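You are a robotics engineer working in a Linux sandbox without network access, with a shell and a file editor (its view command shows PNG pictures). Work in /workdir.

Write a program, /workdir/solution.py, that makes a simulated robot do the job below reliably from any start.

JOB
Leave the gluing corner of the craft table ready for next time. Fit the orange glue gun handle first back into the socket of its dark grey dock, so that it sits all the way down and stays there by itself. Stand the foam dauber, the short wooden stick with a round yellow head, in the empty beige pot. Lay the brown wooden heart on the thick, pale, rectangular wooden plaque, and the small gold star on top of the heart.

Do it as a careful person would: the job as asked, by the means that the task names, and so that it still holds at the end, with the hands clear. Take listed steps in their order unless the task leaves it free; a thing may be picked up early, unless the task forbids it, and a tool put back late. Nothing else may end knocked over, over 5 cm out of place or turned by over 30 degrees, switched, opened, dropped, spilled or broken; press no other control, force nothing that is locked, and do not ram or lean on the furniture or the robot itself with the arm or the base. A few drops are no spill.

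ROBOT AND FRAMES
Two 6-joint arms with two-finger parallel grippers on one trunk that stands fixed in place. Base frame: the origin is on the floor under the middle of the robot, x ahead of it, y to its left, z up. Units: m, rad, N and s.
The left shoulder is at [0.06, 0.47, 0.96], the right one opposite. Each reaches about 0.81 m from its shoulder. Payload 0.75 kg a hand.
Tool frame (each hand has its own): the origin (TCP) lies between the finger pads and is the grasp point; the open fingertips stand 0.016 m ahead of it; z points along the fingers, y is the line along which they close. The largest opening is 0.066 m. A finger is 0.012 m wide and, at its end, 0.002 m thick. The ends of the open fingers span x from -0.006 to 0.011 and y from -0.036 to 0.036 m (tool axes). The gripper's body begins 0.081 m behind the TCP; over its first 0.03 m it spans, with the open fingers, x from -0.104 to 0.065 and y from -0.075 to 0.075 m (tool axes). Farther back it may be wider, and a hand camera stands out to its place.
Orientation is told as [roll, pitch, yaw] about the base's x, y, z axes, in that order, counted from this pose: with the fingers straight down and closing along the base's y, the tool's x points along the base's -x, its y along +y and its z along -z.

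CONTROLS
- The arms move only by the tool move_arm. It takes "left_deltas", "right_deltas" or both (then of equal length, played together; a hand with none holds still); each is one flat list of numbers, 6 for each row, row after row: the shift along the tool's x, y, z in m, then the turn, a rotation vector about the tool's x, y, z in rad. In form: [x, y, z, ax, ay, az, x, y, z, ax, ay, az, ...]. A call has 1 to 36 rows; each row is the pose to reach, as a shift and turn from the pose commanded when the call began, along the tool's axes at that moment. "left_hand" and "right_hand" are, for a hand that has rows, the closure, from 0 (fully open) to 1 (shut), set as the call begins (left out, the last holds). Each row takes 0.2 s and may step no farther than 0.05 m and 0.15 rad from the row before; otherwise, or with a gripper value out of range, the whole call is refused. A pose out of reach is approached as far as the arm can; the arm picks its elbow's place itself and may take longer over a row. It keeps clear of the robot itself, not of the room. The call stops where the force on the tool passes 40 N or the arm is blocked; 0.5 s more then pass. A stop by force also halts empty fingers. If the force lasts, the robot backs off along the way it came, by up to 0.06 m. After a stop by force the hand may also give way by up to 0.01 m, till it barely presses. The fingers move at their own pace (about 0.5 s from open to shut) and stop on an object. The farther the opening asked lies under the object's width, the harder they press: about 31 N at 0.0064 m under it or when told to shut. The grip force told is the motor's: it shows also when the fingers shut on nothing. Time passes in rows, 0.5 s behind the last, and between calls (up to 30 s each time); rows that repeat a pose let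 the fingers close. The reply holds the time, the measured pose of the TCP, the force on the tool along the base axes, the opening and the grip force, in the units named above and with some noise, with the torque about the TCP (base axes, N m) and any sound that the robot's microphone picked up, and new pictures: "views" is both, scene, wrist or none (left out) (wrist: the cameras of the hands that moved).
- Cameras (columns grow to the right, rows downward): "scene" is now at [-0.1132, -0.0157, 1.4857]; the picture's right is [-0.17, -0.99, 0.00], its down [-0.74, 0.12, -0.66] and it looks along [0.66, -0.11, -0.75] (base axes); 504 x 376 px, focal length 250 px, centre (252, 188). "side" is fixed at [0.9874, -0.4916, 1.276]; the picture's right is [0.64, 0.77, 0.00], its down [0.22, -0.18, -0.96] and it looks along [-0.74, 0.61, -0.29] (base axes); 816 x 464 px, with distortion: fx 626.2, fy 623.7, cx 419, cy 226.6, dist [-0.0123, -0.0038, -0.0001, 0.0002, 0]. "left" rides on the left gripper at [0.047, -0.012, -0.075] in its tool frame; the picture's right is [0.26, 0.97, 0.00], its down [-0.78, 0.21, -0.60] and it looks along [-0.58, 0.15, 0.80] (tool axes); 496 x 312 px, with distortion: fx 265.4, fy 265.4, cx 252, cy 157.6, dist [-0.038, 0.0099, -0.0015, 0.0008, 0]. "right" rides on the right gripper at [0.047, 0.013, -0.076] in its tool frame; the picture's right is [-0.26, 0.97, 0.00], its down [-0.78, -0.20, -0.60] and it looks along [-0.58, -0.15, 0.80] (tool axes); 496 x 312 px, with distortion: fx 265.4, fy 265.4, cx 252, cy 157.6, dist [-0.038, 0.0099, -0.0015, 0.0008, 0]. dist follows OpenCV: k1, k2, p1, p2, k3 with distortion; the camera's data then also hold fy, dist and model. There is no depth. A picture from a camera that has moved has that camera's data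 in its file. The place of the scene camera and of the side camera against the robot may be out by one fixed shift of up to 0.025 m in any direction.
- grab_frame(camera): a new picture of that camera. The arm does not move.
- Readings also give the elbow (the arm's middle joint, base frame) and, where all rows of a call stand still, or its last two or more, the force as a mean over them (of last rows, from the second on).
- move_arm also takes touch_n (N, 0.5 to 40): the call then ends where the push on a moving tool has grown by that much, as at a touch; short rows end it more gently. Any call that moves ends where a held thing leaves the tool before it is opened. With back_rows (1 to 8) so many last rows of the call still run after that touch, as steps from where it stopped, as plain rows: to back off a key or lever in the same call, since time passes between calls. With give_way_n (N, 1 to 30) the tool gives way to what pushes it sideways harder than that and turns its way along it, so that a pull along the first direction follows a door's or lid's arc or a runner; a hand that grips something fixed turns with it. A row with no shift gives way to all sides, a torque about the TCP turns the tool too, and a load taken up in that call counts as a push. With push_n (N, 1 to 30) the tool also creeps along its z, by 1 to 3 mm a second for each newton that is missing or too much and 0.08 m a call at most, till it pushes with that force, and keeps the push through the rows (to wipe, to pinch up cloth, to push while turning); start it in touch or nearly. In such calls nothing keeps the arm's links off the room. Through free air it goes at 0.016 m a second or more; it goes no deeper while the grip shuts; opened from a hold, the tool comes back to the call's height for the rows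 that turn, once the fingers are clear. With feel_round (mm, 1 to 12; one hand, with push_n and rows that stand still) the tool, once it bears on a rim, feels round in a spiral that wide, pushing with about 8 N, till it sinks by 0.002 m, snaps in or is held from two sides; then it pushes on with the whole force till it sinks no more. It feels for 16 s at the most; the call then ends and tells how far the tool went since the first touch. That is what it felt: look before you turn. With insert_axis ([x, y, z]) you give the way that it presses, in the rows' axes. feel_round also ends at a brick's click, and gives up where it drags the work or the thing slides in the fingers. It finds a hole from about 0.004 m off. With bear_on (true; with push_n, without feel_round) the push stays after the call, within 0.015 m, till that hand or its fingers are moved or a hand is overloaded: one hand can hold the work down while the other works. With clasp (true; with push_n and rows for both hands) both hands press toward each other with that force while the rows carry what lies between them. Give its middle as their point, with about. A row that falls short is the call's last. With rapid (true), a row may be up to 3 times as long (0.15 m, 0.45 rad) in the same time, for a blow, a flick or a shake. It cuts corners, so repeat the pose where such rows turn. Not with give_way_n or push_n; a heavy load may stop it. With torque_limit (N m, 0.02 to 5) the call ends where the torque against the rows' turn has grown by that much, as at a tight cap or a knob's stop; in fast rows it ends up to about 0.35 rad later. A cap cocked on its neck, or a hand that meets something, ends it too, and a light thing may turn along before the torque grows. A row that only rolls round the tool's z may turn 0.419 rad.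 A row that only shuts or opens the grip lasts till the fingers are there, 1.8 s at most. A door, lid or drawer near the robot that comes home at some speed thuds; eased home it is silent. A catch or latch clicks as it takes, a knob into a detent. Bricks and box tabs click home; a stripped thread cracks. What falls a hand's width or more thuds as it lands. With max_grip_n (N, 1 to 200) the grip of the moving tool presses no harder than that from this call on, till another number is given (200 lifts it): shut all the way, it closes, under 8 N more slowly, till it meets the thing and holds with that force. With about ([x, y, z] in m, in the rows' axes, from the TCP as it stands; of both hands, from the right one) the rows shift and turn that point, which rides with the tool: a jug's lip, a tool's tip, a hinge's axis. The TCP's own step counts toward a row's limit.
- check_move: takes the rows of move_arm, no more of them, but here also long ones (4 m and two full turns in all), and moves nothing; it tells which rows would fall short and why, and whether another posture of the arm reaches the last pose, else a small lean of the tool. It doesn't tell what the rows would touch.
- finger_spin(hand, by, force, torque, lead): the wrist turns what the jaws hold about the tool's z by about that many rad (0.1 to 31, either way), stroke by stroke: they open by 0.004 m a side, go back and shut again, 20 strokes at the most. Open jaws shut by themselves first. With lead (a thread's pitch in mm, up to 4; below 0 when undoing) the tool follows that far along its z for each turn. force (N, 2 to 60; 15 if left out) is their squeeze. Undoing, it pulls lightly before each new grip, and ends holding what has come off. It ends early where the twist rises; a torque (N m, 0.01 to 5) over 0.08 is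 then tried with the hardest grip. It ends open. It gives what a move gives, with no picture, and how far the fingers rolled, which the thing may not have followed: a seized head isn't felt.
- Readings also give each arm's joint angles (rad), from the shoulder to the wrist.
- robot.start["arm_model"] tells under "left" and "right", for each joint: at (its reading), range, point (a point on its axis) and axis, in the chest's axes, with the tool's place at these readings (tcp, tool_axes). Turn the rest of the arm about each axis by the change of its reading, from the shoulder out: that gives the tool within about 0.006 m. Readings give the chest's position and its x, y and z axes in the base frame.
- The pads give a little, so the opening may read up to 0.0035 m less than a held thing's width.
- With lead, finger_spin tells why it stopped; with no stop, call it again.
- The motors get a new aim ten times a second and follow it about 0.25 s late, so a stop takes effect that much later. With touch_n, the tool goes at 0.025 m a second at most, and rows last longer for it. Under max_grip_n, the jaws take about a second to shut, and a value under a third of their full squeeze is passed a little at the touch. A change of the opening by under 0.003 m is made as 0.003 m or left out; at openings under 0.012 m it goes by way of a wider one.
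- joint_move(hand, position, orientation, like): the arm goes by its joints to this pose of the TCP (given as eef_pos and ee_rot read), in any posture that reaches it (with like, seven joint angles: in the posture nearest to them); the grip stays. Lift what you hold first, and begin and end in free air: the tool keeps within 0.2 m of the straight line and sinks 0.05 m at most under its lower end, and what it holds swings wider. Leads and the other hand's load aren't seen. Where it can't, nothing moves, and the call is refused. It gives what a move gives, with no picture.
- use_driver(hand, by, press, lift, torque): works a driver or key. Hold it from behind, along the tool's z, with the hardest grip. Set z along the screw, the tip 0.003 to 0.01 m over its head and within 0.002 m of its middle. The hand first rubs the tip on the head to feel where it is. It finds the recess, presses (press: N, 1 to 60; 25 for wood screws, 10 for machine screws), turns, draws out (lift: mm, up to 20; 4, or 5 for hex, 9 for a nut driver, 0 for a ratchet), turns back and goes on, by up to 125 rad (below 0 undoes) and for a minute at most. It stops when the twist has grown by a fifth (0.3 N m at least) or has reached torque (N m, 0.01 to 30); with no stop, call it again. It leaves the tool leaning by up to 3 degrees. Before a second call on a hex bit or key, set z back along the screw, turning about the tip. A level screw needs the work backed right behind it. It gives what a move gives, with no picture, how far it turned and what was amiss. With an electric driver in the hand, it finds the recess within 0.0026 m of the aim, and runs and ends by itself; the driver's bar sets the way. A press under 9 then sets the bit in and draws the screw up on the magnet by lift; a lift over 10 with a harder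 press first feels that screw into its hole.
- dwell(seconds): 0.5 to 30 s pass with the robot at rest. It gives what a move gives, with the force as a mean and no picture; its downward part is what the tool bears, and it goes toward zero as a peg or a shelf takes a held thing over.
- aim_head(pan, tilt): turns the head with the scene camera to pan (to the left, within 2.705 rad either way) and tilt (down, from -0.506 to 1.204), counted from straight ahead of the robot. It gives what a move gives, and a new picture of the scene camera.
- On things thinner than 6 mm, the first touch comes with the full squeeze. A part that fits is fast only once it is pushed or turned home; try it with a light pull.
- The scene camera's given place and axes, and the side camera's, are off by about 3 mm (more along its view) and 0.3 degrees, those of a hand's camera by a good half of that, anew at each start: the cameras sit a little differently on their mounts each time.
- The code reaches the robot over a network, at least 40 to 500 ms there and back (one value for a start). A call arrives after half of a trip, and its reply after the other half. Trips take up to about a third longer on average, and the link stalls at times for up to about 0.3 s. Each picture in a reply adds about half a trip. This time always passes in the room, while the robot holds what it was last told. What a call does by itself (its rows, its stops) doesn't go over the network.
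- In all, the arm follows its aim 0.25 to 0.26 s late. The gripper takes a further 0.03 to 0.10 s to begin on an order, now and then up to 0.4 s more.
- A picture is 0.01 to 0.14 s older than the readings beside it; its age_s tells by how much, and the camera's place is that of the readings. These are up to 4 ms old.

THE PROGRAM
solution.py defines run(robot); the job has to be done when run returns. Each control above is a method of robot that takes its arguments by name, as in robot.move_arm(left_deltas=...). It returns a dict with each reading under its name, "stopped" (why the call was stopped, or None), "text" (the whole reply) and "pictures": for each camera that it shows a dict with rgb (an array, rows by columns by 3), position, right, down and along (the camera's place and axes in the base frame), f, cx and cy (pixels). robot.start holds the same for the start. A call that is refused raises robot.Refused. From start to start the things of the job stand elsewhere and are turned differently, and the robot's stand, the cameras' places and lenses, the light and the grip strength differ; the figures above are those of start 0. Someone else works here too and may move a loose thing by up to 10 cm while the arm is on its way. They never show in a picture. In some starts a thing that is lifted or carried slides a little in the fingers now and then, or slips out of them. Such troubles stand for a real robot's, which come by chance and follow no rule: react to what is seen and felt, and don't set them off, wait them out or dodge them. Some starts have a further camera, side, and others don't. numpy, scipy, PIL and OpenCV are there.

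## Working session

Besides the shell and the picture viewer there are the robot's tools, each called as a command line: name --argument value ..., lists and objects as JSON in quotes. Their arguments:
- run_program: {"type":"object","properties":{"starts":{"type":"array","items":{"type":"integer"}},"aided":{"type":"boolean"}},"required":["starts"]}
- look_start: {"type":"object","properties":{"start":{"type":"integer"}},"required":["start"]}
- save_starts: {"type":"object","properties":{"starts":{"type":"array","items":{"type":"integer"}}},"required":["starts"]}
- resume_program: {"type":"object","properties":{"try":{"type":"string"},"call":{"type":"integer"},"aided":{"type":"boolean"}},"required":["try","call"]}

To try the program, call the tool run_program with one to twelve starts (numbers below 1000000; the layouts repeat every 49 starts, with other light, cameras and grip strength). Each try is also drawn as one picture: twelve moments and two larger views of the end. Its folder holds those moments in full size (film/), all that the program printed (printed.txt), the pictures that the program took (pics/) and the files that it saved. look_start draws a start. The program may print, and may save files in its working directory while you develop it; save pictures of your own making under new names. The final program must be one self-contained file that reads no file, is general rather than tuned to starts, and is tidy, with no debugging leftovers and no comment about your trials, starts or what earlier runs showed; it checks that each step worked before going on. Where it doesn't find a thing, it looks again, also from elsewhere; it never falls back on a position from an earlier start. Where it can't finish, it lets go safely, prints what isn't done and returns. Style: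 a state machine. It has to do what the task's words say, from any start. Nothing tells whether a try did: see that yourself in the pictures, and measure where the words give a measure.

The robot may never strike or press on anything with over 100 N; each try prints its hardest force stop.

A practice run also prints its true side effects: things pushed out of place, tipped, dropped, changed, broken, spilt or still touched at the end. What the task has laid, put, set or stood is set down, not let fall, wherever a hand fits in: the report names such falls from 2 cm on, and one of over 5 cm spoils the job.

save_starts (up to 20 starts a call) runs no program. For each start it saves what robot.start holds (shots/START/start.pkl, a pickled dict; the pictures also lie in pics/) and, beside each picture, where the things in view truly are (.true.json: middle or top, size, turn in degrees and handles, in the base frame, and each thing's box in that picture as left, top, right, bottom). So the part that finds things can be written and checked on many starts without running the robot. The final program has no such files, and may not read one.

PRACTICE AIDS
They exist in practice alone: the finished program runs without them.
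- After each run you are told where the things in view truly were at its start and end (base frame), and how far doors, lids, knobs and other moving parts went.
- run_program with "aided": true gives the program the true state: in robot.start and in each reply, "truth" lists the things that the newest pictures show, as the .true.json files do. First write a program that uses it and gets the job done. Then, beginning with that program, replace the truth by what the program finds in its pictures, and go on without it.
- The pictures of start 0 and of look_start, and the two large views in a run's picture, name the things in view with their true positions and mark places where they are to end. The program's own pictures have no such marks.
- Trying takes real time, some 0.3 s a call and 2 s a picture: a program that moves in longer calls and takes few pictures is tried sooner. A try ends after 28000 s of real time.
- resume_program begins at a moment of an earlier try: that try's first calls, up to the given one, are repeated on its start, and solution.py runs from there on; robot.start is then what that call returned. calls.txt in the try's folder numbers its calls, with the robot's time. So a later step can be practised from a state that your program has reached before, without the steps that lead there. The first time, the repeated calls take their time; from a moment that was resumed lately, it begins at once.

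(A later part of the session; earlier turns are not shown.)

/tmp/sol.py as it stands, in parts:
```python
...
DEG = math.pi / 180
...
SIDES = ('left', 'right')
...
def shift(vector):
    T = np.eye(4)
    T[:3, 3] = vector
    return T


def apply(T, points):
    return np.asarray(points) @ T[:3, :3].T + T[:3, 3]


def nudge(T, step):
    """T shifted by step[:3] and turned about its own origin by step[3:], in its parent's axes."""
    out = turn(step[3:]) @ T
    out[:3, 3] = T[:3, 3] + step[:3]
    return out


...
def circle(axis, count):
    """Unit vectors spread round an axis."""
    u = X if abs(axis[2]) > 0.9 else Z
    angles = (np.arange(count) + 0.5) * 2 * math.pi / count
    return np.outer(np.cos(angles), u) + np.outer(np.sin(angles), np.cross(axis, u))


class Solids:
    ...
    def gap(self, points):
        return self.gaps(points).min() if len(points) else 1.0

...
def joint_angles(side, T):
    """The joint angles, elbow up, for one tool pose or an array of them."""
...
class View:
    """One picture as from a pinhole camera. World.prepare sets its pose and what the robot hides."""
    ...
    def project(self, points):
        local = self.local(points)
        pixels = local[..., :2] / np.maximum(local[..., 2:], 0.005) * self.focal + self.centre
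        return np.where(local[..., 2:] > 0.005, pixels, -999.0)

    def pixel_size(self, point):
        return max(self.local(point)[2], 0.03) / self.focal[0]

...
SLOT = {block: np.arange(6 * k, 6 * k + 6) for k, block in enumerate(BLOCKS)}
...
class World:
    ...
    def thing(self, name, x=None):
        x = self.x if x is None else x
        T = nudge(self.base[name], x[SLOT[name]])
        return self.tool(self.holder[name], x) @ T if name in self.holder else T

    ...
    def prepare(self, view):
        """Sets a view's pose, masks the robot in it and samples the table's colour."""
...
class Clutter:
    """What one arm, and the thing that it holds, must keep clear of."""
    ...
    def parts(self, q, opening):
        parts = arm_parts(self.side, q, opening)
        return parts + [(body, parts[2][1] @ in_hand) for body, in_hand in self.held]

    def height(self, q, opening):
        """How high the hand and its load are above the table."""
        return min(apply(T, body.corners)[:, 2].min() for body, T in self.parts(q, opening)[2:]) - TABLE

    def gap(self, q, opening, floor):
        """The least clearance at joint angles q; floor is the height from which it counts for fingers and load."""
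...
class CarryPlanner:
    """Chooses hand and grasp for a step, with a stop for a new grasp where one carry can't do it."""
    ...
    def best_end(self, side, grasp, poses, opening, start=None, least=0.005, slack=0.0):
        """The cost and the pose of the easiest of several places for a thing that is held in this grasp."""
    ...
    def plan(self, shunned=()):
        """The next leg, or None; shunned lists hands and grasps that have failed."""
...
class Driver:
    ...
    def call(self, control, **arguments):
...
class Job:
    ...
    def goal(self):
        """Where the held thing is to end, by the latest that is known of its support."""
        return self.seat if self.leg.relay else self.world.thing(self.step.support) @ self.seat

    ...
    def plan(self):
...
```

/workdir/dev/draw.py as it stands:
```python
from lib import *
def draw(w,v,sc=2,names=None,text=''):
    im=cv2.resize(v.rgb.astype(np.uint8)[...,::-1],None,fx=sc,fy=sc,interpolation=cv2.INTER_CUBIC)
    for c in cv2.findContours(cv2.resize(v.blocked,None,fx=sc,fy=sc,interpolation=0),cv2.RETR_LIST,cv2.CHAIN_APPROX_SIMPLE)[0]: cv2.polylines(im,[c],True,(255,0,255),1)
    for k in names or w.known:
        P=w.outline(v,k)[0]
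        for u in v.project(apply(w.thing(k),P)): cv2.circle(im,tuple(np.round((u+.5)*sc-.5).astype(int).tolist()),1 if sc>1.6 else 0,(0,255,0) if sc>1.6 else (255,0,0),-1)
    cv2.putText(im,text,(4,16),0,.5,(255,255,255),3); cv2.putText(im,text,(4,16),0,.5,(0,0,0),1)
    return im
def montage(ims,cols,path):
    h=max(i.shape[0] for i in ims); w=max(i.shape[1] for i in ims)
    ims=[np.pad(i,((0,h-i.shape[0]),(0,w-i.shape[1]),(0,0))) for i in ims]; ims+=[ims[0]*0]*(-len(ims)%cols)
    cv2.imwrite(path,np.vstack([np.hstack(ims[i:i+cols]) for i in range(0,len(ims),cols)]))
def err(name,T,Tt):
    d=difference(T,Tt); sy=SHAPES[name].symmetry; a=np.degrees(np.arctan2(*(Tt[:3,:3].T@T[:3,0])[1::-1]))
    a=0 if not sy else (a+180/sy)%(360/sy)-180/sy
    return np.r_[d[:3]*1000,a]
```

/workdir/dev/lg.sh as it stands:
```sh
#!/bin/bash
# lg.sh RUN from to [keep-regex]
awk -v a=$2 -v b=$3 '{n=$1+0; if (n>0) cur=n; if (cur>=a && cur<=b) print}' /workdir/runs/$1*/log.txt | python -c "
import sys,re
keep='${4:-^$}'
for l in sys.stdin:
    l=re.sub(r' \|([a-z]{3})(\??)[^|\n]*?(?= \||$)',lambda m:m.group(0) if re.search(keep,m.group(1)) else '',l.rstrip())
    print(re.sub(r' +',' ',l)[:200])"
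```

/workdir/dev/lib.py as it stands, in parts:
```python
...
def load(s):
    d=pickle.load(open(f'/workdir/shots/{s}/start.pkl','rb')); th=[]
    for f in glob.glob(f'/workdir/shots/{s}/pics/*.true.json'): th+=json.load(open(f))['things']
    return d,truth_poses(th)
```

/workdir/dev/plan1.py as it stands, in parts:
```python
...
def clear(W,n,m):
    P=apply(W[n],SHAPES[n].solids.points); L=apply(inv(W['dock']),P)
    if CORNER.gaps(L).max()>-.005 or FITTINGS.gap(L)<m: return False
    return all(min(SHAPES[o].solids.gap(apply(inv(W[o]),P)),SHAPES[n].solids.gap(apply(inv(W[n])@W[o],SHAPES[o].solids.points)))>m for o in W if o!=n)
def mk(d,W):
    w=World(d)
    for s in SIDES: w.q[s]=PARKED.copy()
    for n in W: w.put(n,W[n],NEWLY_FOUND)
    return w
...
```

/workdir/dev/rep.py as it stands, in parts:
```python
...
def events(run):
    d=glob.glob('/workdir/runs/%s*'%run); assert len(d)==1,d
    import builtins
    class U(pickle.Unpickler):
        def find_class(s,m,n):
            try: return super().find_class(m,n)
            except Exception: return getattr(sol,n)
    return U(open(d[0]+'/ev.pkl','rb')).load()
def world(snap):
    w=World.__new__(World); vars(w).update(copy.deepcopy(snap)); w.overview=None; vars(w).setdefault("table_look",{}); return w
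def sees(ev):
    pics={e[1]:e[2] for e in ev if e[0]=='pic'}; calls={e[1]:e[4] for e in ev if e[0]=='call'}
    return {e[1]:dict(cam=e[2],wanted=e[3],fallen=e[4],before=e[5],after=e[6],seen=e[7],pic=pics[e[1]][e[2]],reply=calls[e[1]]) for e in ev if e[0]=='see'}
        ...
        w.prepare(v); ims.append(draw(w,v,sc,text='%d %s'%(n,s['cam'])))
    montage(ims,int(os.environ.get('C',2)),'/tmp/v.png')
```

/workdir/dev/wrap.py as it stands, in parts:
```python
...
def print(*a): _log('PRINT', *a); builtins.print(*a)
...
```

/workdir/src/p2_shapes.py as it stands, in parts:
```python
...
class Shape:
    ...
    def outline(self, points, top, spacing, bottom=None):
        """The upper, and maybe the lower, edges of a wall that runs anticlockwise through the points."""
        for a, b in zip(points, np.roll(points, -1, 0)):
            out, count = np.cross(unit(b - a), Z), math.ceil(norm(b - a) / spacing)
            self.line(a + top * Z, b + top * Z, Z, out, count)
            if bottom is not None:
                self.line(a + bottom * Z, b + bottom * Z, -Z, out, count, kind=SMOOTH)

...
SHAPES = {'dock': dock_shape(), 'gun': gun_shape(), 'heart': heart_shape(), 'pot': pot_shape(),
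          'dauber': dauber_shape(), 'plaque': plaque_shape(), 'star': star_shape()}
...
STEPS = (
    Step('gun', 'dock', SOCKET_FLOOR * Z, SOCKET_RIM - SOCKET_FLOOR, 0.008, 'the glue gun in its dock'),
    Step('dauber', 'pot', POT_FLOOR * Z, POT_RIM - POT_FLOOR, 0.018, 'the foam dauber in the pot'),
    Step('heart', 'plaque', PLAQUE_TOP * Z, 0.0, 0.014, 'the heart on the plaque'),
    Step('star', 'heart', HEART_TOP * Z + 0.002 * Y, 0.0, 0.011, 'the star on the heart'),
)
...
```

```bash
cd /workdir; dev/lg.sh 014_start9 36 85 | grep -v "SEE\|STOPPED" | cut -c1-130 | head -70
```

```text
 36 t110 r to [412.6 -55. 992.6] err [1.2 0.9 1.2] 0.3deg F [22 14 -2] w 37.3
 39 t116 r to [412.8 -57.1 989.4] err [ 1.2 -1. 2. ] 0.5deg F [0 0 2] w 37.0
 40 t118 r to [412.5 -56.4 984.3] err [ 0.9 -0.3 1.9] 0.2deg F [-11 -8 2] w 37.0
RELEASE (173s) gun
 41 fingers right -> 66.0 force 0.1 ([0.414, -0.047, 0.928], -126.0, 0)
 42 t123 r to [ 413.1 -72.8 1019.4] err [-0.8 -0.6 5.9] 0.4deg F [ 2 2 -8] w 66.0
 43 t125 r to [ 421.6 -122.6 1097.9] err [ 0.5 -1.9 2.9] 0.5deg F [ 6 4 -5] w 66.0
PLAN (186s) gun
 leg gun left tilt 42 at [ 23.6 0.1 118.2] roll 13 q [-1.02, 0.47, 1.35, 0.19, 0.61, 2.53]
REACH (186s) gun
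 47 t135 r to [ 301.6 -472. 1199.5] err [-3. -1.9 3.9] 1.4deg F [11 0 8] w 66.0
 49 t142 l to [ 372.1 16.8 1116.9] err [-0.1 1.8 1.2] 0.1deg F [ 0 2 -7] w 66.0
 51 t147 l to [ 387. -17.2 1037.1] err [-0.4 -1.2 -0.8] 0.1deg F [ 2 -2 6] w 66.0
 53 t150 l to [ 393.5 -29.6 1002.6] err [ 0. -0.3 -1.5] 0.1deg F [0 2 5] w 66.0
 55 t154 l to [396. -36.2 987.5] err [-0.7 0.2 0.7] 0.2deg F [-9 13 0] w 66.0
 56 t156 l to [397.7 -40. 978.4] err [-0.5 -0.4 -0.1] 0.2deg F [-11 17 -2] w 66.0
GRIP (219s) gun
 57 fingers left -> 36.6 force 32.9 ([0.415, -0.048, 0.928], -126.0, 1)
 58 t161 l to [ 396.6 -41.7 1004. ] err [ -1.6 -0.7 -14. ] 1.6deg F [ 0 0 -13] w 36.6
CARRY (226s) gun
 60 t166 l to [ 597.4 96.3 1041.7] err [ 0.6 0.8 -1.5] 0.7deg F [-28 21 -13] w 36.6
LOWER (234s) gun
 61 t171 r to [ 475.3 -41.6 1056.4] err [-0.9 5.3 -3.6] 0.6deg F [-17 -14 -7] w 66.0
 64 t175 l to [ 596. 94.2 1035.9] err [ 1.6 -1.9 -0.6] 1.3deg F [-4 3 -2] w 36.6
PRINT LOWER: the left arm was stopped: stopped in row 6 (left hand): the force on the tool passed its limit at 40 N (the readings 
RECOVER (247s) gun
 65 t177 l to [ 596.1 94.5 1045.3] err [0.1 0.3 2. ] 0.3deg F [-27 22 -14] w 36.6
CARRY (250s) gun
 66 t182 r to [ 297.4 -476.2 1202.1] err [-7.1 -6. 6.5] 2.0deg F [12 0 10] w 66.0
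 68 t185 l to [ 594.7 95.5 1043.1] err [-0.2 -0.5 -0.7] 0.4deg F [ 22 -16 0] w 36.6
LOWER (261s) gun
 69 t190 r to [ 473.1 -49.5 1066. ] err [-2.4 -3.1 6.1] 0.2deg F [-16 -14 -7] w 66.0
 72 t193 l to [ 593.5 95.5 1042.1] err [-1.2 -0.9 4.6] 0.8deg F [-14 10 -8] w 36.6
PRINT LOWER: the left arm was stopped: stopped in row 3 (left hand): the force on the tool passed its limit at 40 N (the readings 
RECOVER (274s) gun
 73 t195 l to [ 594.1 94.3 1050. ] err [ 0.7 -1. 2.9] 0.8deg F [-1 2 -2] w 36.6
CARRY (276s) gun
 74 t200 r to [ 302.5 -477.9 1205.9] err [-1.9 -7.9 10.3] 2.3deg F [11 -2 8] w 66.0
 76 t203 l to [ 593.6 94.9 1045. ] err [-1.2 -1.1 1.1] 0.3deg F [-5 2 -1] w 36.6
LOWER (287s) gun
 77 t208 r to [ 473.8 -47.9 1065.1] err [-1.5 -1.7 5.1] 0.2deg F [-16 -14 -7] w 66.0
 80 t212 l to [ 595. 96.3 1039.5] err [ 0.4 -0.2 2.5] 0.5deg F [ 1 -1 -1] w 36.6
PRINT LOWER: the left arm was stopped: stopped in row 8 (left hand): the force on the tool passed its limit at 40 N (the readings 
RECOVER (301s) gun
 81 t214 l to [ 594.6 96.7 1044. ] err [-0.5 0.5 -0.5] 0.2deg F [-26 21 -13] w 36.6
CARRY (303s) gun
 82 t219 r to [ 303.7 -481.2 1205.9] err [ -0.6 -11.3 10.4] 2.2deg F [12 1 11] w 66.0
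 84 t222 l to [ 595.4 96.3 1043.2] err [ 0.7 -0. -0.8] 0.4deg F [-19 15 -10] w 36.6
LOWER (315s) gun
 85 t226 r to [ 473.1 -47.5 1064.3] err [-2.4 -1.4 4.2] 0.4deg F [-16 -14 -6] w 66.0
```

View /workdir/runs/014_start9/film.png

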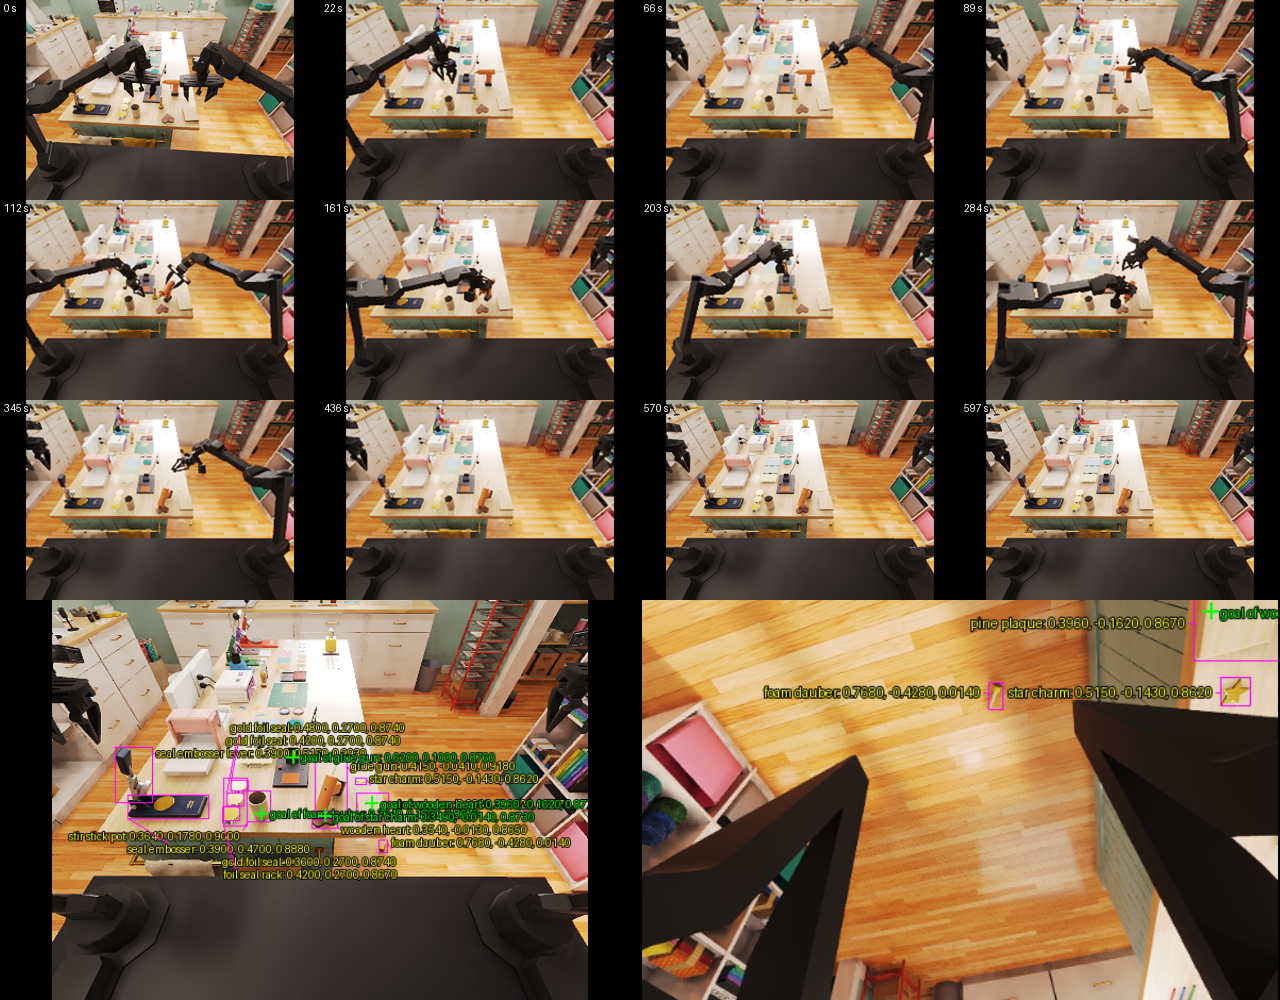

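```bash
cd /workdir; dev/lg.sh 014_start9 96 135 dau | grep -v "STOPPED" | cut -c1-170 | head -70; grep END runs/014_start9/log.txt
```

```text
 96 t250 r to [ 479.5 -48. 1064.8] err [ 4. -2. 4.9] 0.3deg F [-17 -14 -6] w 66.0
 97 SEE right 0.1s |DOC 69 85 93 d0.1,0.1 |GUN 78 80 99 d1.5,1.0
 98 SEE left 0.1s |DOC? 12 26 59 d0.1,0.0 |GUN 51 92 79 d0.2,0.3
 99 t254 l to [ 593.4 96.2 1039.5] err [-1.7 -0.5 2.2] 1.0deg F [-19 16 -12] w 36.6
PRINT LOWER: the left arm was stopped: stopped in row 3 (left hand): the force on the tool passed its limit at 40 N (the readings are from after the stop); the commanded 
RECOVER (365s) gun
 100 t256 l to [ 593.3 96.7 1047.9] err [-0.1 0.5 3.5] 0.4deg F [-25 20 -14] w 36.6
CARRY (367s) gun
RECOVER (367s) gun
 101 t258 l to [ 593.7 96.4 1054.8] err [ 0.3 -0.3 2. ] 0.2deg F [-28 21 -14] w 36.6
 102 t264 l to [ 394.9 -42.3 1019.5] err [ 0.3 1.9 -0.6] 0.9deg F [-11 18 -7] w 36.6
 103 t267 l to [ 397.8 -47.4 1002.9] err [ 3.5 -3.1 22.8] 3.1deg F [ 4 -7 17] w 36.6
 104 t269 l to [ 394.7 -48.4 1001.4] err [ 0.4 -4.2 21.5] 2.8deg F [ 3 -11 22] w 36.6
 105 t272 l to [ 392.3 -48.8 1000.6] err [-2. -4.7 20.7] 2.6deg F [ 0 -6 25] w 36.6
 106 t274 l to [ 391. -49.1 1000.6] err [-3.3 -5. 20.6] 2.4deg F [ 0 -1 1] w 36.6
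PRINT RECOVER: the left arm was stopped: stopped in row 7 (left hand): the force on the tool passed its limit at 40 N (the readings are from after the stop); the commande
RECOVER (398s) gun
 107 t276 l to [ 386.8 -43.2 1000.8] err [ -4.7 5.5 -18.4] 3.7deg F [-6 9 -6] w 36.6
 108 t278 l to [394.6 -51.5 997.2] err [ 1. 2. -22.5] 2.6deg F [-12 20 -2] w 36.6
 109 t281 l to [394.4 -52.4 992.3] err [ 1.1 1.2 12.5] 1.6deg F [ 9 -15 9] w 36.6
 110 t284 l to [392.5 -56.5 971.3] err [-1. -3.1 -8.6] 1.2deg F [-12 20 3] w 36.6
 111 t287 l to [391.2 -54. 969.9] err [-2.2 -0.5 -9.9] 1.0deg F [ 10 -20 1] w 36.6
 112 t289 l to [395.5 -52.3 971.4] err [ 2.1 1.4 -8.4] 0.6deg F [ 10 -18 -3] w 36.6
 113 fingers left -> 65.5 force 0.0 ([0.415, -0.041, 0.918], -119.0, 51)
 114 t293 l to [ 387.6 -35.6 1004.8] err [ 0.1 3.5 -3.4] 0.7deg F [ 8 -14 -2] w 65.5
PLAN (430s) gun
SEARCH (430s) gun
 116 t302 l to [ 308.8 474.9 1190.8] err [ 4.4 4.9 -4.5] 1.5deg F [-12 1 -13] w 65.5
 117 t305 r to [ 342.6 -174.3 1125.7] err [-0.5 -4.8 14.5] 2.0deg F [15 10 7] w 66.0
 118 SEE right 2.8s |GUN? 99 19 0 d0.0,0.0 |dau? 38 19 38 d0.2,0.1
 119 t313 r to [ 275.9 -23.1 1101.3] err [ -7.4 4.4 -10.1] 2.1deg F [ -6 -14 -8] w 66.0
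 120 SEE right 1.9s |GUN? 99 27 0 d0.0,0.0 |dau? 87 26 0 d0.3,0.1
 121 t320 r to [ 310.6 -481.7 1205.1] err [ 6.4 -12.1 9.9] 2.9deg F [11 0 8] w 66.0
 122 SEE scene 2.7s |DOC 99 86 98 d0.2,0.0 |GUN 82 75 68 new [354.1 -25.4 860. ] |HEA 83 93 99 d0.2,0.0 |POT 99 68 99 d0.1,0.2 |DAU 79 54 78 d93.3,6.4 |PLA 99 78 99 d0.4,
 123 t328 r to [ 320.2 -148.9 1116. ] err [ 7.3 -3.2 5.2] 1.8deg F [-7 -6 -3] w 66.0
 124 SEE right 3.3s |GUN? 92 23 24 d0.1,0.0 |dau? 73 22 44 d0.0,0.0
 125 t336 r to [ 208.3 -23.3 1107.9] err [-10. 0.5 -3.5] 2.5deg F [ -4 -16 -8] w 66.0
 126 SEE right 2.2s |GUN? 84 38 13 d0.1,0.0 |dau? 78 41 74 d0.1,0.0
 127 t345 r to [ 443.5 -82.8 1080.9] err [12.6 -8.8 4.4] 2.9deg F [-19 -9 -6] w 66.0
 128 SEE right 1.6s |GUN? 80 18 1 d0.0,0.0 |dau? 88 19 95 d0.1,0.0
 129 t350 r to [ 491.5 -110.3 1015.1] err [-0.1 0.9 -0.7] 0.3deg F [-22 -8 -4] w 66.0
 130 SEE right 1.3s |dau? 99 17 76 d0.4,0.0
 131 t354 r to [ 456.6 -147.1 1022.2] err [-0.5 -2.3 5.7] 1.1deg F [21 10 0] w 66.0
 132 SEE right 0.7s |dau? 99 31 68 d0.1,0.0
 133 t361 r to [ 313.1 -479.1 1200. ] err [ 8.7 -9.4 4.6] 2.7deg F [12 0 10] w 66.0
 134 t366 l to [ 349.9 95.4 1012.8] err [ 2.8 -0.9 -3.6] 0.3deg F [-17 15 -5] w 65.5
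 135 SEE left 1.3s |dau? 99 25 43 d0.0,0.0
END dock [617.4  98.1 859.6] yaw 180 tilt 0.1
END gun [352.5 -24.  860. ] yaw 167 tilt 0.0
END heart [350.7 -14.7 859.9] yaw 99 tilt 0.3
END pot [361.4 177.6 860.2] yaw -1 tilt 0.3
END dauber [351.1 171.1 864.2] yaw 0 tilt 0.0
END plaque [ 392.6 -164.5  859. ] yaw -0 tilt 0.2
END star [ 510.5 -145.2  859.9] yaw 6 tilt 0.1
```

```bash
cd /workdir/dev; cat > tr.py <<'E'
# tr.py RUN word from to : truth changes of a thing
from rep import *
ev=events(sys.argv[1]); last=None
for e in ev:
    if e[0]=='call' and int(sys.argv[3])<=e[1]<=int(sys.argv[4]):
        t=[(t['centre'],t.get('yaw'),t.get('tilt')) for t in e[4].get('truth',[]) if t['name']=={'dauber':'foam dauber','gun':'glue gun','heart':'wooden heart','star':'star charm','pot':'stir stick pot','plaque':'pine plaque'}[sys.argv[2]]]
        if t and t!=last: print(e[1],t[0]); last=t
E
python tr.py 014_start9 dauber 0 200; python - <<'E'
from rep import *
ev=events('014_start9')
for e in ev:
    if e[0]=='call' and e[1] in (56,58,60,64,65,68,72,76,80): r=e[4]; print(e[1],r['left_joint angles'],r['left_contact_force'],r['left_torque'])
E
```

```text
1 ([0.442, 0.032, 0.91], 107.0, 0)
102 ([0.416, -0.053, 0.874], 173.0, 97)
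103 ([0.422, -0.054, 0.874], -168.0, 97)
106 ([0.423, -0.054, 0.874], -165.0, 97)
107 ([0.422, -0.054, 0.874], -172.0, 97)
108 ([0.437, -0.058, 0.874], -37.0, 97)
109 ([0.449, -0.065, 0.874], -34.0, 97)
110 ([0.589, -0.289, 0.276], 38.0, 154)
111 ([0.768, -0.428, 0.014], 71.0, 97)
56 [0.977, 0.454, 0.0, 1.36, -0.068, 0.607, -2.578] [-11.2, 16.7, -2.3] [0.28, 0.26, 0.02]
58 [0.981, 0.45, 0.0, 1.267, -0.044, 0.728, -2.609] [0.4, -0.2, -13.0] [-0.27, -0.2, 0.0]
60 [0.653, 0.688, 0.0, 0.731, -0.22, 1.087, -2.328] [-28.4, 20.9, -13.0] [-0.29, -0.17, -0.1]
64 [0.658, 0.675, 0.0, 0.784, -0.237, 1.042, -2.302] [-4.5, 2.8, -1.9] [-0.08, -0.21, 0.01]
65 [0.658, 0.681, 0.0, 0.742, -0.23, 1.073, -2.318] [-27.1, 22.3, -14.1] [-0.18, -0.28, -0.05]
68 [0.663, 0.675, 0.0, 0.759, -0.253, 1.072, -2.313] [21.5, -16.1, 0.3] [-0.31, -0.19, -0.12]
72 [0.665, 0.668, 0.0, 0.777, -0.255, 1.063, -2.307] [-14.1, 10.1, -8.4] [-0.16, -0.3, -0.02]
76 [0.663, 0.67, 0.0, 0.764, -0.244, 1.068, -2.307] [-4.6, 1.9, -1.3] [-0.09, -0.27, -0.05]
80 [0.663, 0.668, 0.0, 0.787, -0.258, 1.047, -2.292] [0.7, -1.1, -0.8] [0.0, -0.09, -0.02]
```

```bash
cd /workdir/dev; cat > rt.py <<'E'
from rep import *
np.set_printoptions(precision=1,suppress=True,linewidth=200)
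ev=events(sys.argv[1]); S=sees(ev); name=sys.argv[2]
for n in map(int,sys.argv[3:]):
    w=world(S[max(k for k in S if k<n)]['after'])
    e=[e for e in ev if e[0]=='follow' and e[1]==n][0]; _,_,side,q0,path,q,aim,h=e
    c=Clutter(w,side); off=w.x[SLOT[side,'joints']]
    P=apply(w.thing(name),SHAPES[name].solids.points)
    print(n,'gap all',np.array([c.gap(p+off,.036,0.005) for p in path[::2]])*1000)
    print(n,'gap',name,np.array([min(b.gap(apply(inv(T),P)) for b,T in c.parts(p+off,.036)) for p in path[::2]])*1000)
    print(n,'height',np.array([c.height(p+off,.036) for p in path[::2]])*1000)
    print('aim-path',(aim-path[-1])*1000)
E
python rt.py 014_start9 dauber 60 102; S=1.3 C=3 python rep.py 014_start9 122 $(grep "SEE.*|DAU " ../runs/014_start9/log.txt | awk '$1>122{print $1}' | head -5); grep "SEE.*|DAU " ../runs/014_start9/log.txt | awk '$1>122' | grep -o "^ *[0-9]* SEE [a-z]*\||DAU[^|]*" | paste - - | head
```

```text
60 gap all [24.3 30.9 42.6 37.1 30.8 19.8 18.5 24.6 34.7 45.7 46.1 29.7 16.8 16.4 16.2 18.3]
60 gap dauber [50.2 50.1 49.5 37.1 30.8 19.8 18.5 24.6 34.7 45.7 57.5 60.7 65.4 69.6 65.2 64.1]
60 height [33.3 45.3 57.5 57.5 57.5 57.5 57.5 57.5 57.4 57.4 57.4 57.3 57.2 57.2 57.1 59.3]
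aim-path [  2.9   4.8 -15.3   1.2   4.2  -0.5]
102 gap all [ 34.7  29.6  32.8  33.3  31.5  30.4  30.1  30.7  32.3  34.9  37.6  38.8  38.8  37.   35.   34.1  34.5  36.   38.8  42.8  44.9  35.4  20.4  10.1   1.6 -11.5 -10.6 -13.8 -16.4 -14.6]
102 gap dauber [ 88.  101.5 115.3 114.4 107.8 106.1 109.2 109.8 100.9  92.   83.6  80.3  77.3  68.5  59.9  52.9  53.4  60.4  67.2  67.9  75.9  67.6  46.9  30.3   9.3 -11.5 -10.6  10.9  22.7  44.7]
102 height [ 95.1 115.1 137.2 142.7 139.2 135.8 132.4 129.1 125.8 122.5 119.3 116.1 112.6 109.1 105.7 102.4  99.1  95.6  91.9  88.3  76.3  69.2  64.3  59.7  55.2  50.9  46.8  42.9  39.1  37. ]
aim-path [ -4.    8.5  -2.4   2.7 -11.4  -2.2]
  155 SEE scene	|DAU 76 56 83 d1.5,0.3 
  191 SEE scene	|DAU 99 46 80 d0.2,0.1 
  197 SEE scene	|DAU 99 45 80 d0.1,0.0 
```

```bash
cd /workdir; dev/lg.sh 014_start9 136 198 dau | grep -i "dau\|^[A-Z]" | cut -c1-30 > /tmp/a; grep "SEE" runs/014_start9/log.txt | awk '$1>135' | grep -io "^ *[0-9]* SEE [a-z]*\||DAU[^|]*" | tr '\n' ' ' | sed 's/ \+\([0-9]* SEE\)/\n\1/g' | grep -i dau | head -30
```

```text
138 SEE right |dau? 38 22 85 d0.1,0.0
141 SEE left |dau? 32 39 15 d0.1,0.0
143 SEE left |dau? 85 26 50 d0.4,0.0
145 SEE left |dau? 18 12 0 d0.0,0.0
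155 SEE scene |DAU 76 56 83 d1.5,0.3
157 SEE right |dau? 43 25 16 d0.1,0.0
159 SEE right |dau? 56 36 59 d0.1,0.0
161 SEE right |dau? 73 32 99 d0.1,0.0
163 SEE right |dau? 99 22 32 d0.1,0.0
167 SEE left |dau 61 59 93 d236.2,0.5
175 SEE left |dau? 99 35 49 d0.3,0.0
191 SEE scene |DAU 99 46 80 d0.2,0.1
193 SEE right |dau? 99 29 66 d0.0,0.0
195 SEE right |dau 99 55 80 d0.4,0.1
197 SEE scene |DAU 99 45 80 d0.1,0.0  
```

```bash
cd /workdir/dev; cat > crop.py <<'E'
# crop.py RUN thing size call... : enlarged crops round a thing, with its outline
from rep import *
ev=events(sys.argv[1]); S=sees(ev); ims=[]; name=sys.argv[2]; r=float(sys.argv[3])
for n in map(int,sys.argv[4:]):
    s=S[n]; v=View(s['cam'],s['pic']); w=world(s[os.environ.get('M','after')]); w.prepare(v); T=w.thing(name); m=apply(T,SHAPES[name].solids.points.mean(0))
    c=v.project(m[None])[0]; k=150/(r/v.pixel_size(m)); A=np.array([[k,0,150-k*c[0]],[0,k,150-k*c[1]]])
    im=cv2.warpAffine(v.rgb.astype(np.uint8),A,(300,300),flags=cv2.INTER_CUBIC)
    for p in v.project(apply(T,w.outline(v,name)[0])): cv2.circle(im,tuple((A@np.r_[p,1]).round().astype(int).tolist()),1,(0,0,255),-1)
    cv2.putText(im,'%d %s'%(n,s['cam']),(4,14),0,.5,(255,0,255),1); ims.append(im)
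while len(ims)%min(5,len(sys.argv)-4): ims.append(ims[0]*0)
cv2.imwrite('/tmp/v.png',np.vstack([np.hstack(ims[i:i+5]) for i in range(0,len(ims),5)])[...,::-1])
E
python crop.py 014_start9 dauber 0.08 122 155 167 191 195
```

```text
(no output)
```

View /tmp/v.png

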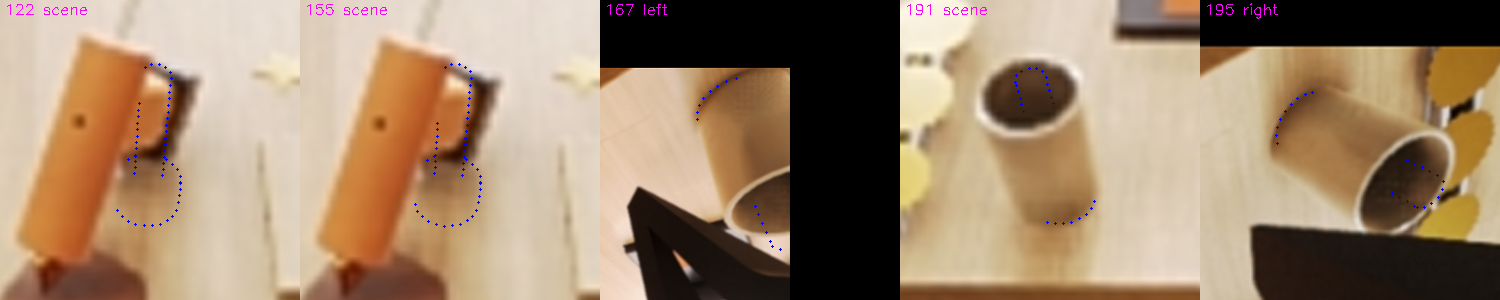

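```bash
cd /workdir/dev; cat plan1.py; cat lib.py | head -30; cat > fr.py <<'E'
from rep import *
# peak force readings against elbow angle, per run and side
for d in sorted(glob.glob('/workdir/runs/01[34]*/ev.pkl')):
    run=d.split('/')[-2]; ev=events(run); o=run
    for side in SIDES:
        v=[(e[4][side+'_joint angles'][3],norm(e[4][side+'_contact_force'][:2]),norm(e[4][side+'_contact_force'])) for e in ev if e[0]=='call' and side+'_deltas' in e[3] and not e[4]['stopped']]
        v=np.array(v); k=v[:,1]*np.sin((v[:,0]-.196)/2)
        o+=' | %s min q3 %.2f maxF %.0f  k90 %.1f kmax %.1f'%(side[0],v[:,0].min(),v[:,2].max(),np.percentile(k,90),k.max())
    print(o)
E
python fr.py
```

```text
# planner coverage with moved things
from lib import *
def bare(s,name):
    G=grid(*WORK_AREA,.025)+TABLE*Z; L=apply(inv(s.thing('dock')),G)
    return [np.r_[s.thing(name)[:2,3],TABLE]]+list(G[(L[:,1]<.25)&(L[:,1]>-.1)&(L[:,0]<.28)&(L[:,0]>-.03)&(FITTINGS.gaps(L)>.04)])
World.bare_spots=bare
def clear(W,n,m):
    P=apply(W[n],SHAPES[n].solids.points); L=apply(inv(W['dock']),P)
    if CORNER.gaps(L).max()>-.005 or FITTINGS.gap(L)<m: return False
    return all(min(SHAPES[o].solids.gap(apply(inv(W[o]),P)),SHAPES[n].solids.gap(apply(inv(W[n])@W[o],SHAPES[o].solids.points)))>m for o in W if o!=n)
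def mk(d,W):
    w=World(d)
    for s in SIDES: w.q[s]=PARKED.copy()
    for n in W: w.put(n,W[n],NEWLY_FOUND)
    return w
if __name__=='__main__':
  k=int(sys.argv[1]); rng=np.random.default_rng(1); step=STEPS[k]; out=Counter(); bad=[]
  for s in range(40):
    d,W0=load(s)
    if len(W0)<7: continue
    for st in STEPS[:k]: W0[st.thing]=W0[st.support]@shift(st.seat)
    for mv in [None]+[step.thing]*int(sys.argv[2])+[step.support]*(k in (1,2))*int(sys.argv[3]):
        W=dict(W0)
        if mv:
            for _ in range(100):
                a=rng.uniform(0,7); W[mv]=nudge(W0[mv],np.r_[rng.uniform(.03,.1)*np.array([math.cos(a),math.sin(a)]),0,0,0,rng.uniform(-.4,.4)])
                if clear(W,mv,.012): break
            else: continue
        t=time.time(); leg=CarryPlanner(mk(d,W),step).plan(); r='none' if leg is None else 'relay' if leg.relay else leg.side; out[mv,r]+=1
        if leg is None: bad.append((s,mv,W)); print(s,mv,W[step.thing][:2,3],round(math.atan2(W[step.thing][1,0],W[step.thing][0,0])/DEG),W[step.support][:2,3],flush=True)
  print(step.thing,sorted(out.items(),key=str)); pickle.dump(bad,open('/tmp/bad%d.pkl'%k,'wb'))
import sys,pickle,json,glob,os,time,types
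sys.dont_write_bytecode=True
def source(upto=9): return ''.join(open(f).read() for f in sorted(glob.glob('/workdir/src/p[1-%d]*.py'%upto)))
open('/tmp/sol.py','w').write(source()); sys.path.insert(0,'/tmp')
import sol; from sol import *
np.set_printoptions(precision=3,suppress=True,linewidth=200)
NAMES={'gun':'glue gun','dock':'glue dock','dauber':'foam dauber','pot':'stir stick pot','heart':'wooden heart','plaque':'pine plaque','star':'star charm'}
def truth_poses(things):
    T={t['name']:t for t in things}; o={}
    for k,n in NAMES.items():
        if n not in T: continue
        t=T[n]; c=np.array(t.get('centre',t.get('top'))); a=math.radians(t['yaw']); z=t['foot_top_z'][0] if k!='dock' else .86
        if k in('gun','dock'): a-=math.pi/2
        o[k]=shift(np.r_[c[:2],z])@turn(a*Z)@shift({'gun':-.0065*X,'star':-.0015*Y}.get(k,0*X))
    return o
def load(s):
    d=pickle.load(open(f'/workdir/shots/{s}/start.pkl','rb')); th=[]
    for f in glob.glob(f'/workdir/shots/{s}/pics/*.true.json'): th+=json.load(open(f))['things']
    return d,truth_poses(th)
013_start2 | l min q3 0.83 maxF 29  k90 10.9 kmax 12.5 | r min q3 0.96 maxF 23  k90 9.5 kmax 13.7
013_start3 | l min q3 1.00 maxF 26  k90 10.1 kmax 12.0 | r min q3 0.67 maxF 29  k90 9.6 kmax 12.1
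013_start4 | l min q3 0.60 maxF 36  k90 10.0 kmax 12.5 | r min q3 0.74 maxF 28  k90 9.3 kmax 12.0
013_start5 | l min q3 0.79 maxF 21  k90 10.2 kmax 11.9 | r min q3 0.90 maxF 37  k90 9.1 kmax 12.9
014_start10 | l min q3 0.79 maxF 36  k90 10.0 kmax 12.1 | r min q3 0.70 maxF 33  k90 9.7 kmax 12.9
014_start2 | l min q3 0.80 maxF 33  k90 9.4 kmax 11.8 | r min q3 0.80 maxF 31  k90 10.4 kmax 13.7
014_start5 | l min q3 0.79 maxF 37  k90 7.2 kmax 12.1 | r min q3 0.64 maxF 32  k90 10.4 kmax 12.9
014_start6 | l min q3 0.71 maxF 27  k90 9.1 kmax 11.0 | r min q3 0.71 maxF 31  k90 9.4 kmax 13.0
014_start8 | l min q3 0.81 maxF 37  k90 11.0 kmax 12.6 | r min q3 0.65 maxF 34  k90 10.7 kmax 13.2
014_start9 | l min q3 0.72 maxF 38  k90 10.8 kmax 12.2 | r min q3 0.85 maxF 27  k90 9.4 kmax 12.0
```

```bash
cd /workdir/dev; cat > plan3.py <<'E'
# elbow limit against plan quality
from plan1 import *
LOW=float(sys.argv[1])
def strain2(side,T,slack=0.0):
    q=joint_angles(side,T); low=np.array([-1.9,-1.0,LOW,-2.2,0.40,-2.78])-slack; high=np.array([1.9,1.08,2.40,2.2,2.03,2.78])+slack
    near=np.maximum(np.maximum(low+0.3-q,q-high+0.3),0)/0.3
    return np.where(((q>=low)&(q<=high)).all(-1),near**2@[1,1,2,1,1,1],np.inf)
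sol.strain=strain2
for k,step in enumerate(STEPS):
    rng=np.random.default_rng(1); out=Counter(); Q=[]
    for s in range(0,40,int(sys.argv[2])):
        d,W0=load(s)
        if len(W0)<7: continue
        for st in STEPS[:k]: W0[st.thing]=W0[st.support]@shift(st.seat)
        for mv in [None,step.thing]:
            W=dict(W0)
            if mv:
                for _ in range(100):
                    a=rng.uniform(0,7); W[mv]=nudge(W0[mv],np.r_[rng.uniform(.03,.1)*np.array([math.cos(a),math.sin(a)]),0,0,0,rng.uniform(-.4,.4)])
                    if clear(W,mv,.012): break
                else: continue
            r=''
            for i in range(3):
                P=CarryPlanner(mk(d,W),step); leg=P.plan()
                if leg is None: r+='x'; break
                r+=leg.side[0]; pick=W[step.thing]@leg.grasp; goal=P.best_end(leg.side,leg.grasp,leg.goals,P.grasps.release,pick)[1]
                if goal is None: r+='?'; break
                place=goal@leg.grasp
                Q.append([min(joint_angles(leg.side,pick)[2],joint_angles(leg.side,place)[2]),min(joint_angles(leg.side,shift(P.rise*Z)@pick)[2],joint_angles(leg.side,shift(P.rise*Z)@place)[2]),math.acos(-pick[2,2])/DEG,abs(math.asin(pick[2,1])/DEG)])
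                if not leg.relay: break
                W[step.thing]=goal
            out[r]+=1
    print(LOW,step.thing,dict(out),'| q3',np.percentile(Q,[0,10,50],axis=0)[:,0].round(2),'lifted',np.percentile(Q,[0,10,50],axis=0)[:,1].round(2),'tilt',np.percentile(Q,[50,90,100],axis=0)[:,2].round(),'roll',np.percentile(Q,[50,90,100],axis=0)[:,3].round(),flush=True)
E
(timeout 560 python plan3.py 0.70 2 > /tmp/p70 &) ; timeout 560 python plan3.py 0.88 2 > /tmp/p88; sleep 5; cat /tmp/p70 /tmp/p88
```

```text
0.7 gun {'rl': 29, 'l': 6, 'll': 1, 'r': 4} | q3 [0.85 0.9  0.98] lifted [0.69 0.75 0.83] tilt [50. 60. 72.] roll [24. 37. 72.]
0.7 dauber {'l': 38, 'rl': 1, 'r': 1} | q3 [1.   1.09 1.31] lifted [0.76 0.78 1.  ] tilt [10. 40. 60.] roll [0. 0. 0.]
0.7 heart {'r': 35, 'l': 4, 'lr': 1} | q3 [0.88 0.91 1.01] lifted [0.83 0.87 0.97] tilt [15. 25. 30.] roll [0. 0. 0.]
0.88 gun {'rl': 32, 'll': 1, 'l': 3, 'rr': 2, 'r': 2} | q3 [0.95 1.03 1.12] lifted [0.85 0.91 1.01] tilt [52. 70. 72.] roll [24. 48. 72.]
0.88 dauber {'l': 38, 'rl': 1, 'r': 1} | q3 [1.12 1.2  1.38] lifted [0.91 1.   1.08] tilt [20. 50. 70.] roll [0. 0. 0.]
0.88 heart {'r': 34, 'l': 5, 'lr': 1} | q3 [0.98 1.03 1.13] lifted [0.94 1.   1.09] tilt [20. 30. 35.] roll [0. 0. 0.]
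```

```bash
cd /workdir/dev; sed -i 's/^for k,step in enumerate(STEPS):/for k,step in [(k,STEPS[k]) for k in map(int,sys.argv[3])]:/' plan3.py; (time timeout 560 python plan3.py 0.70 2 3 > /tmp/p70 2>&1 &) ; time timeout 560 python plan3.py 0.88 2 3 > /tmp/p88 2>&1; sleep 3; tail -n 5 /tmp/p70 /tmp/p88
```

```text
==> /tmp/p70 <==

==> /tmp/p88 <==
0.88 star {'r': 38, 'l': 1, 'x': 1} | q3 [0.96 0.99 1.1 ] lifted [0.93 0.96 1.06] tilt [20. 30. 40.] roll [0. 0. 0.]
real	3m30.463s
user	3m21.942s
sys	0m0.541s
```

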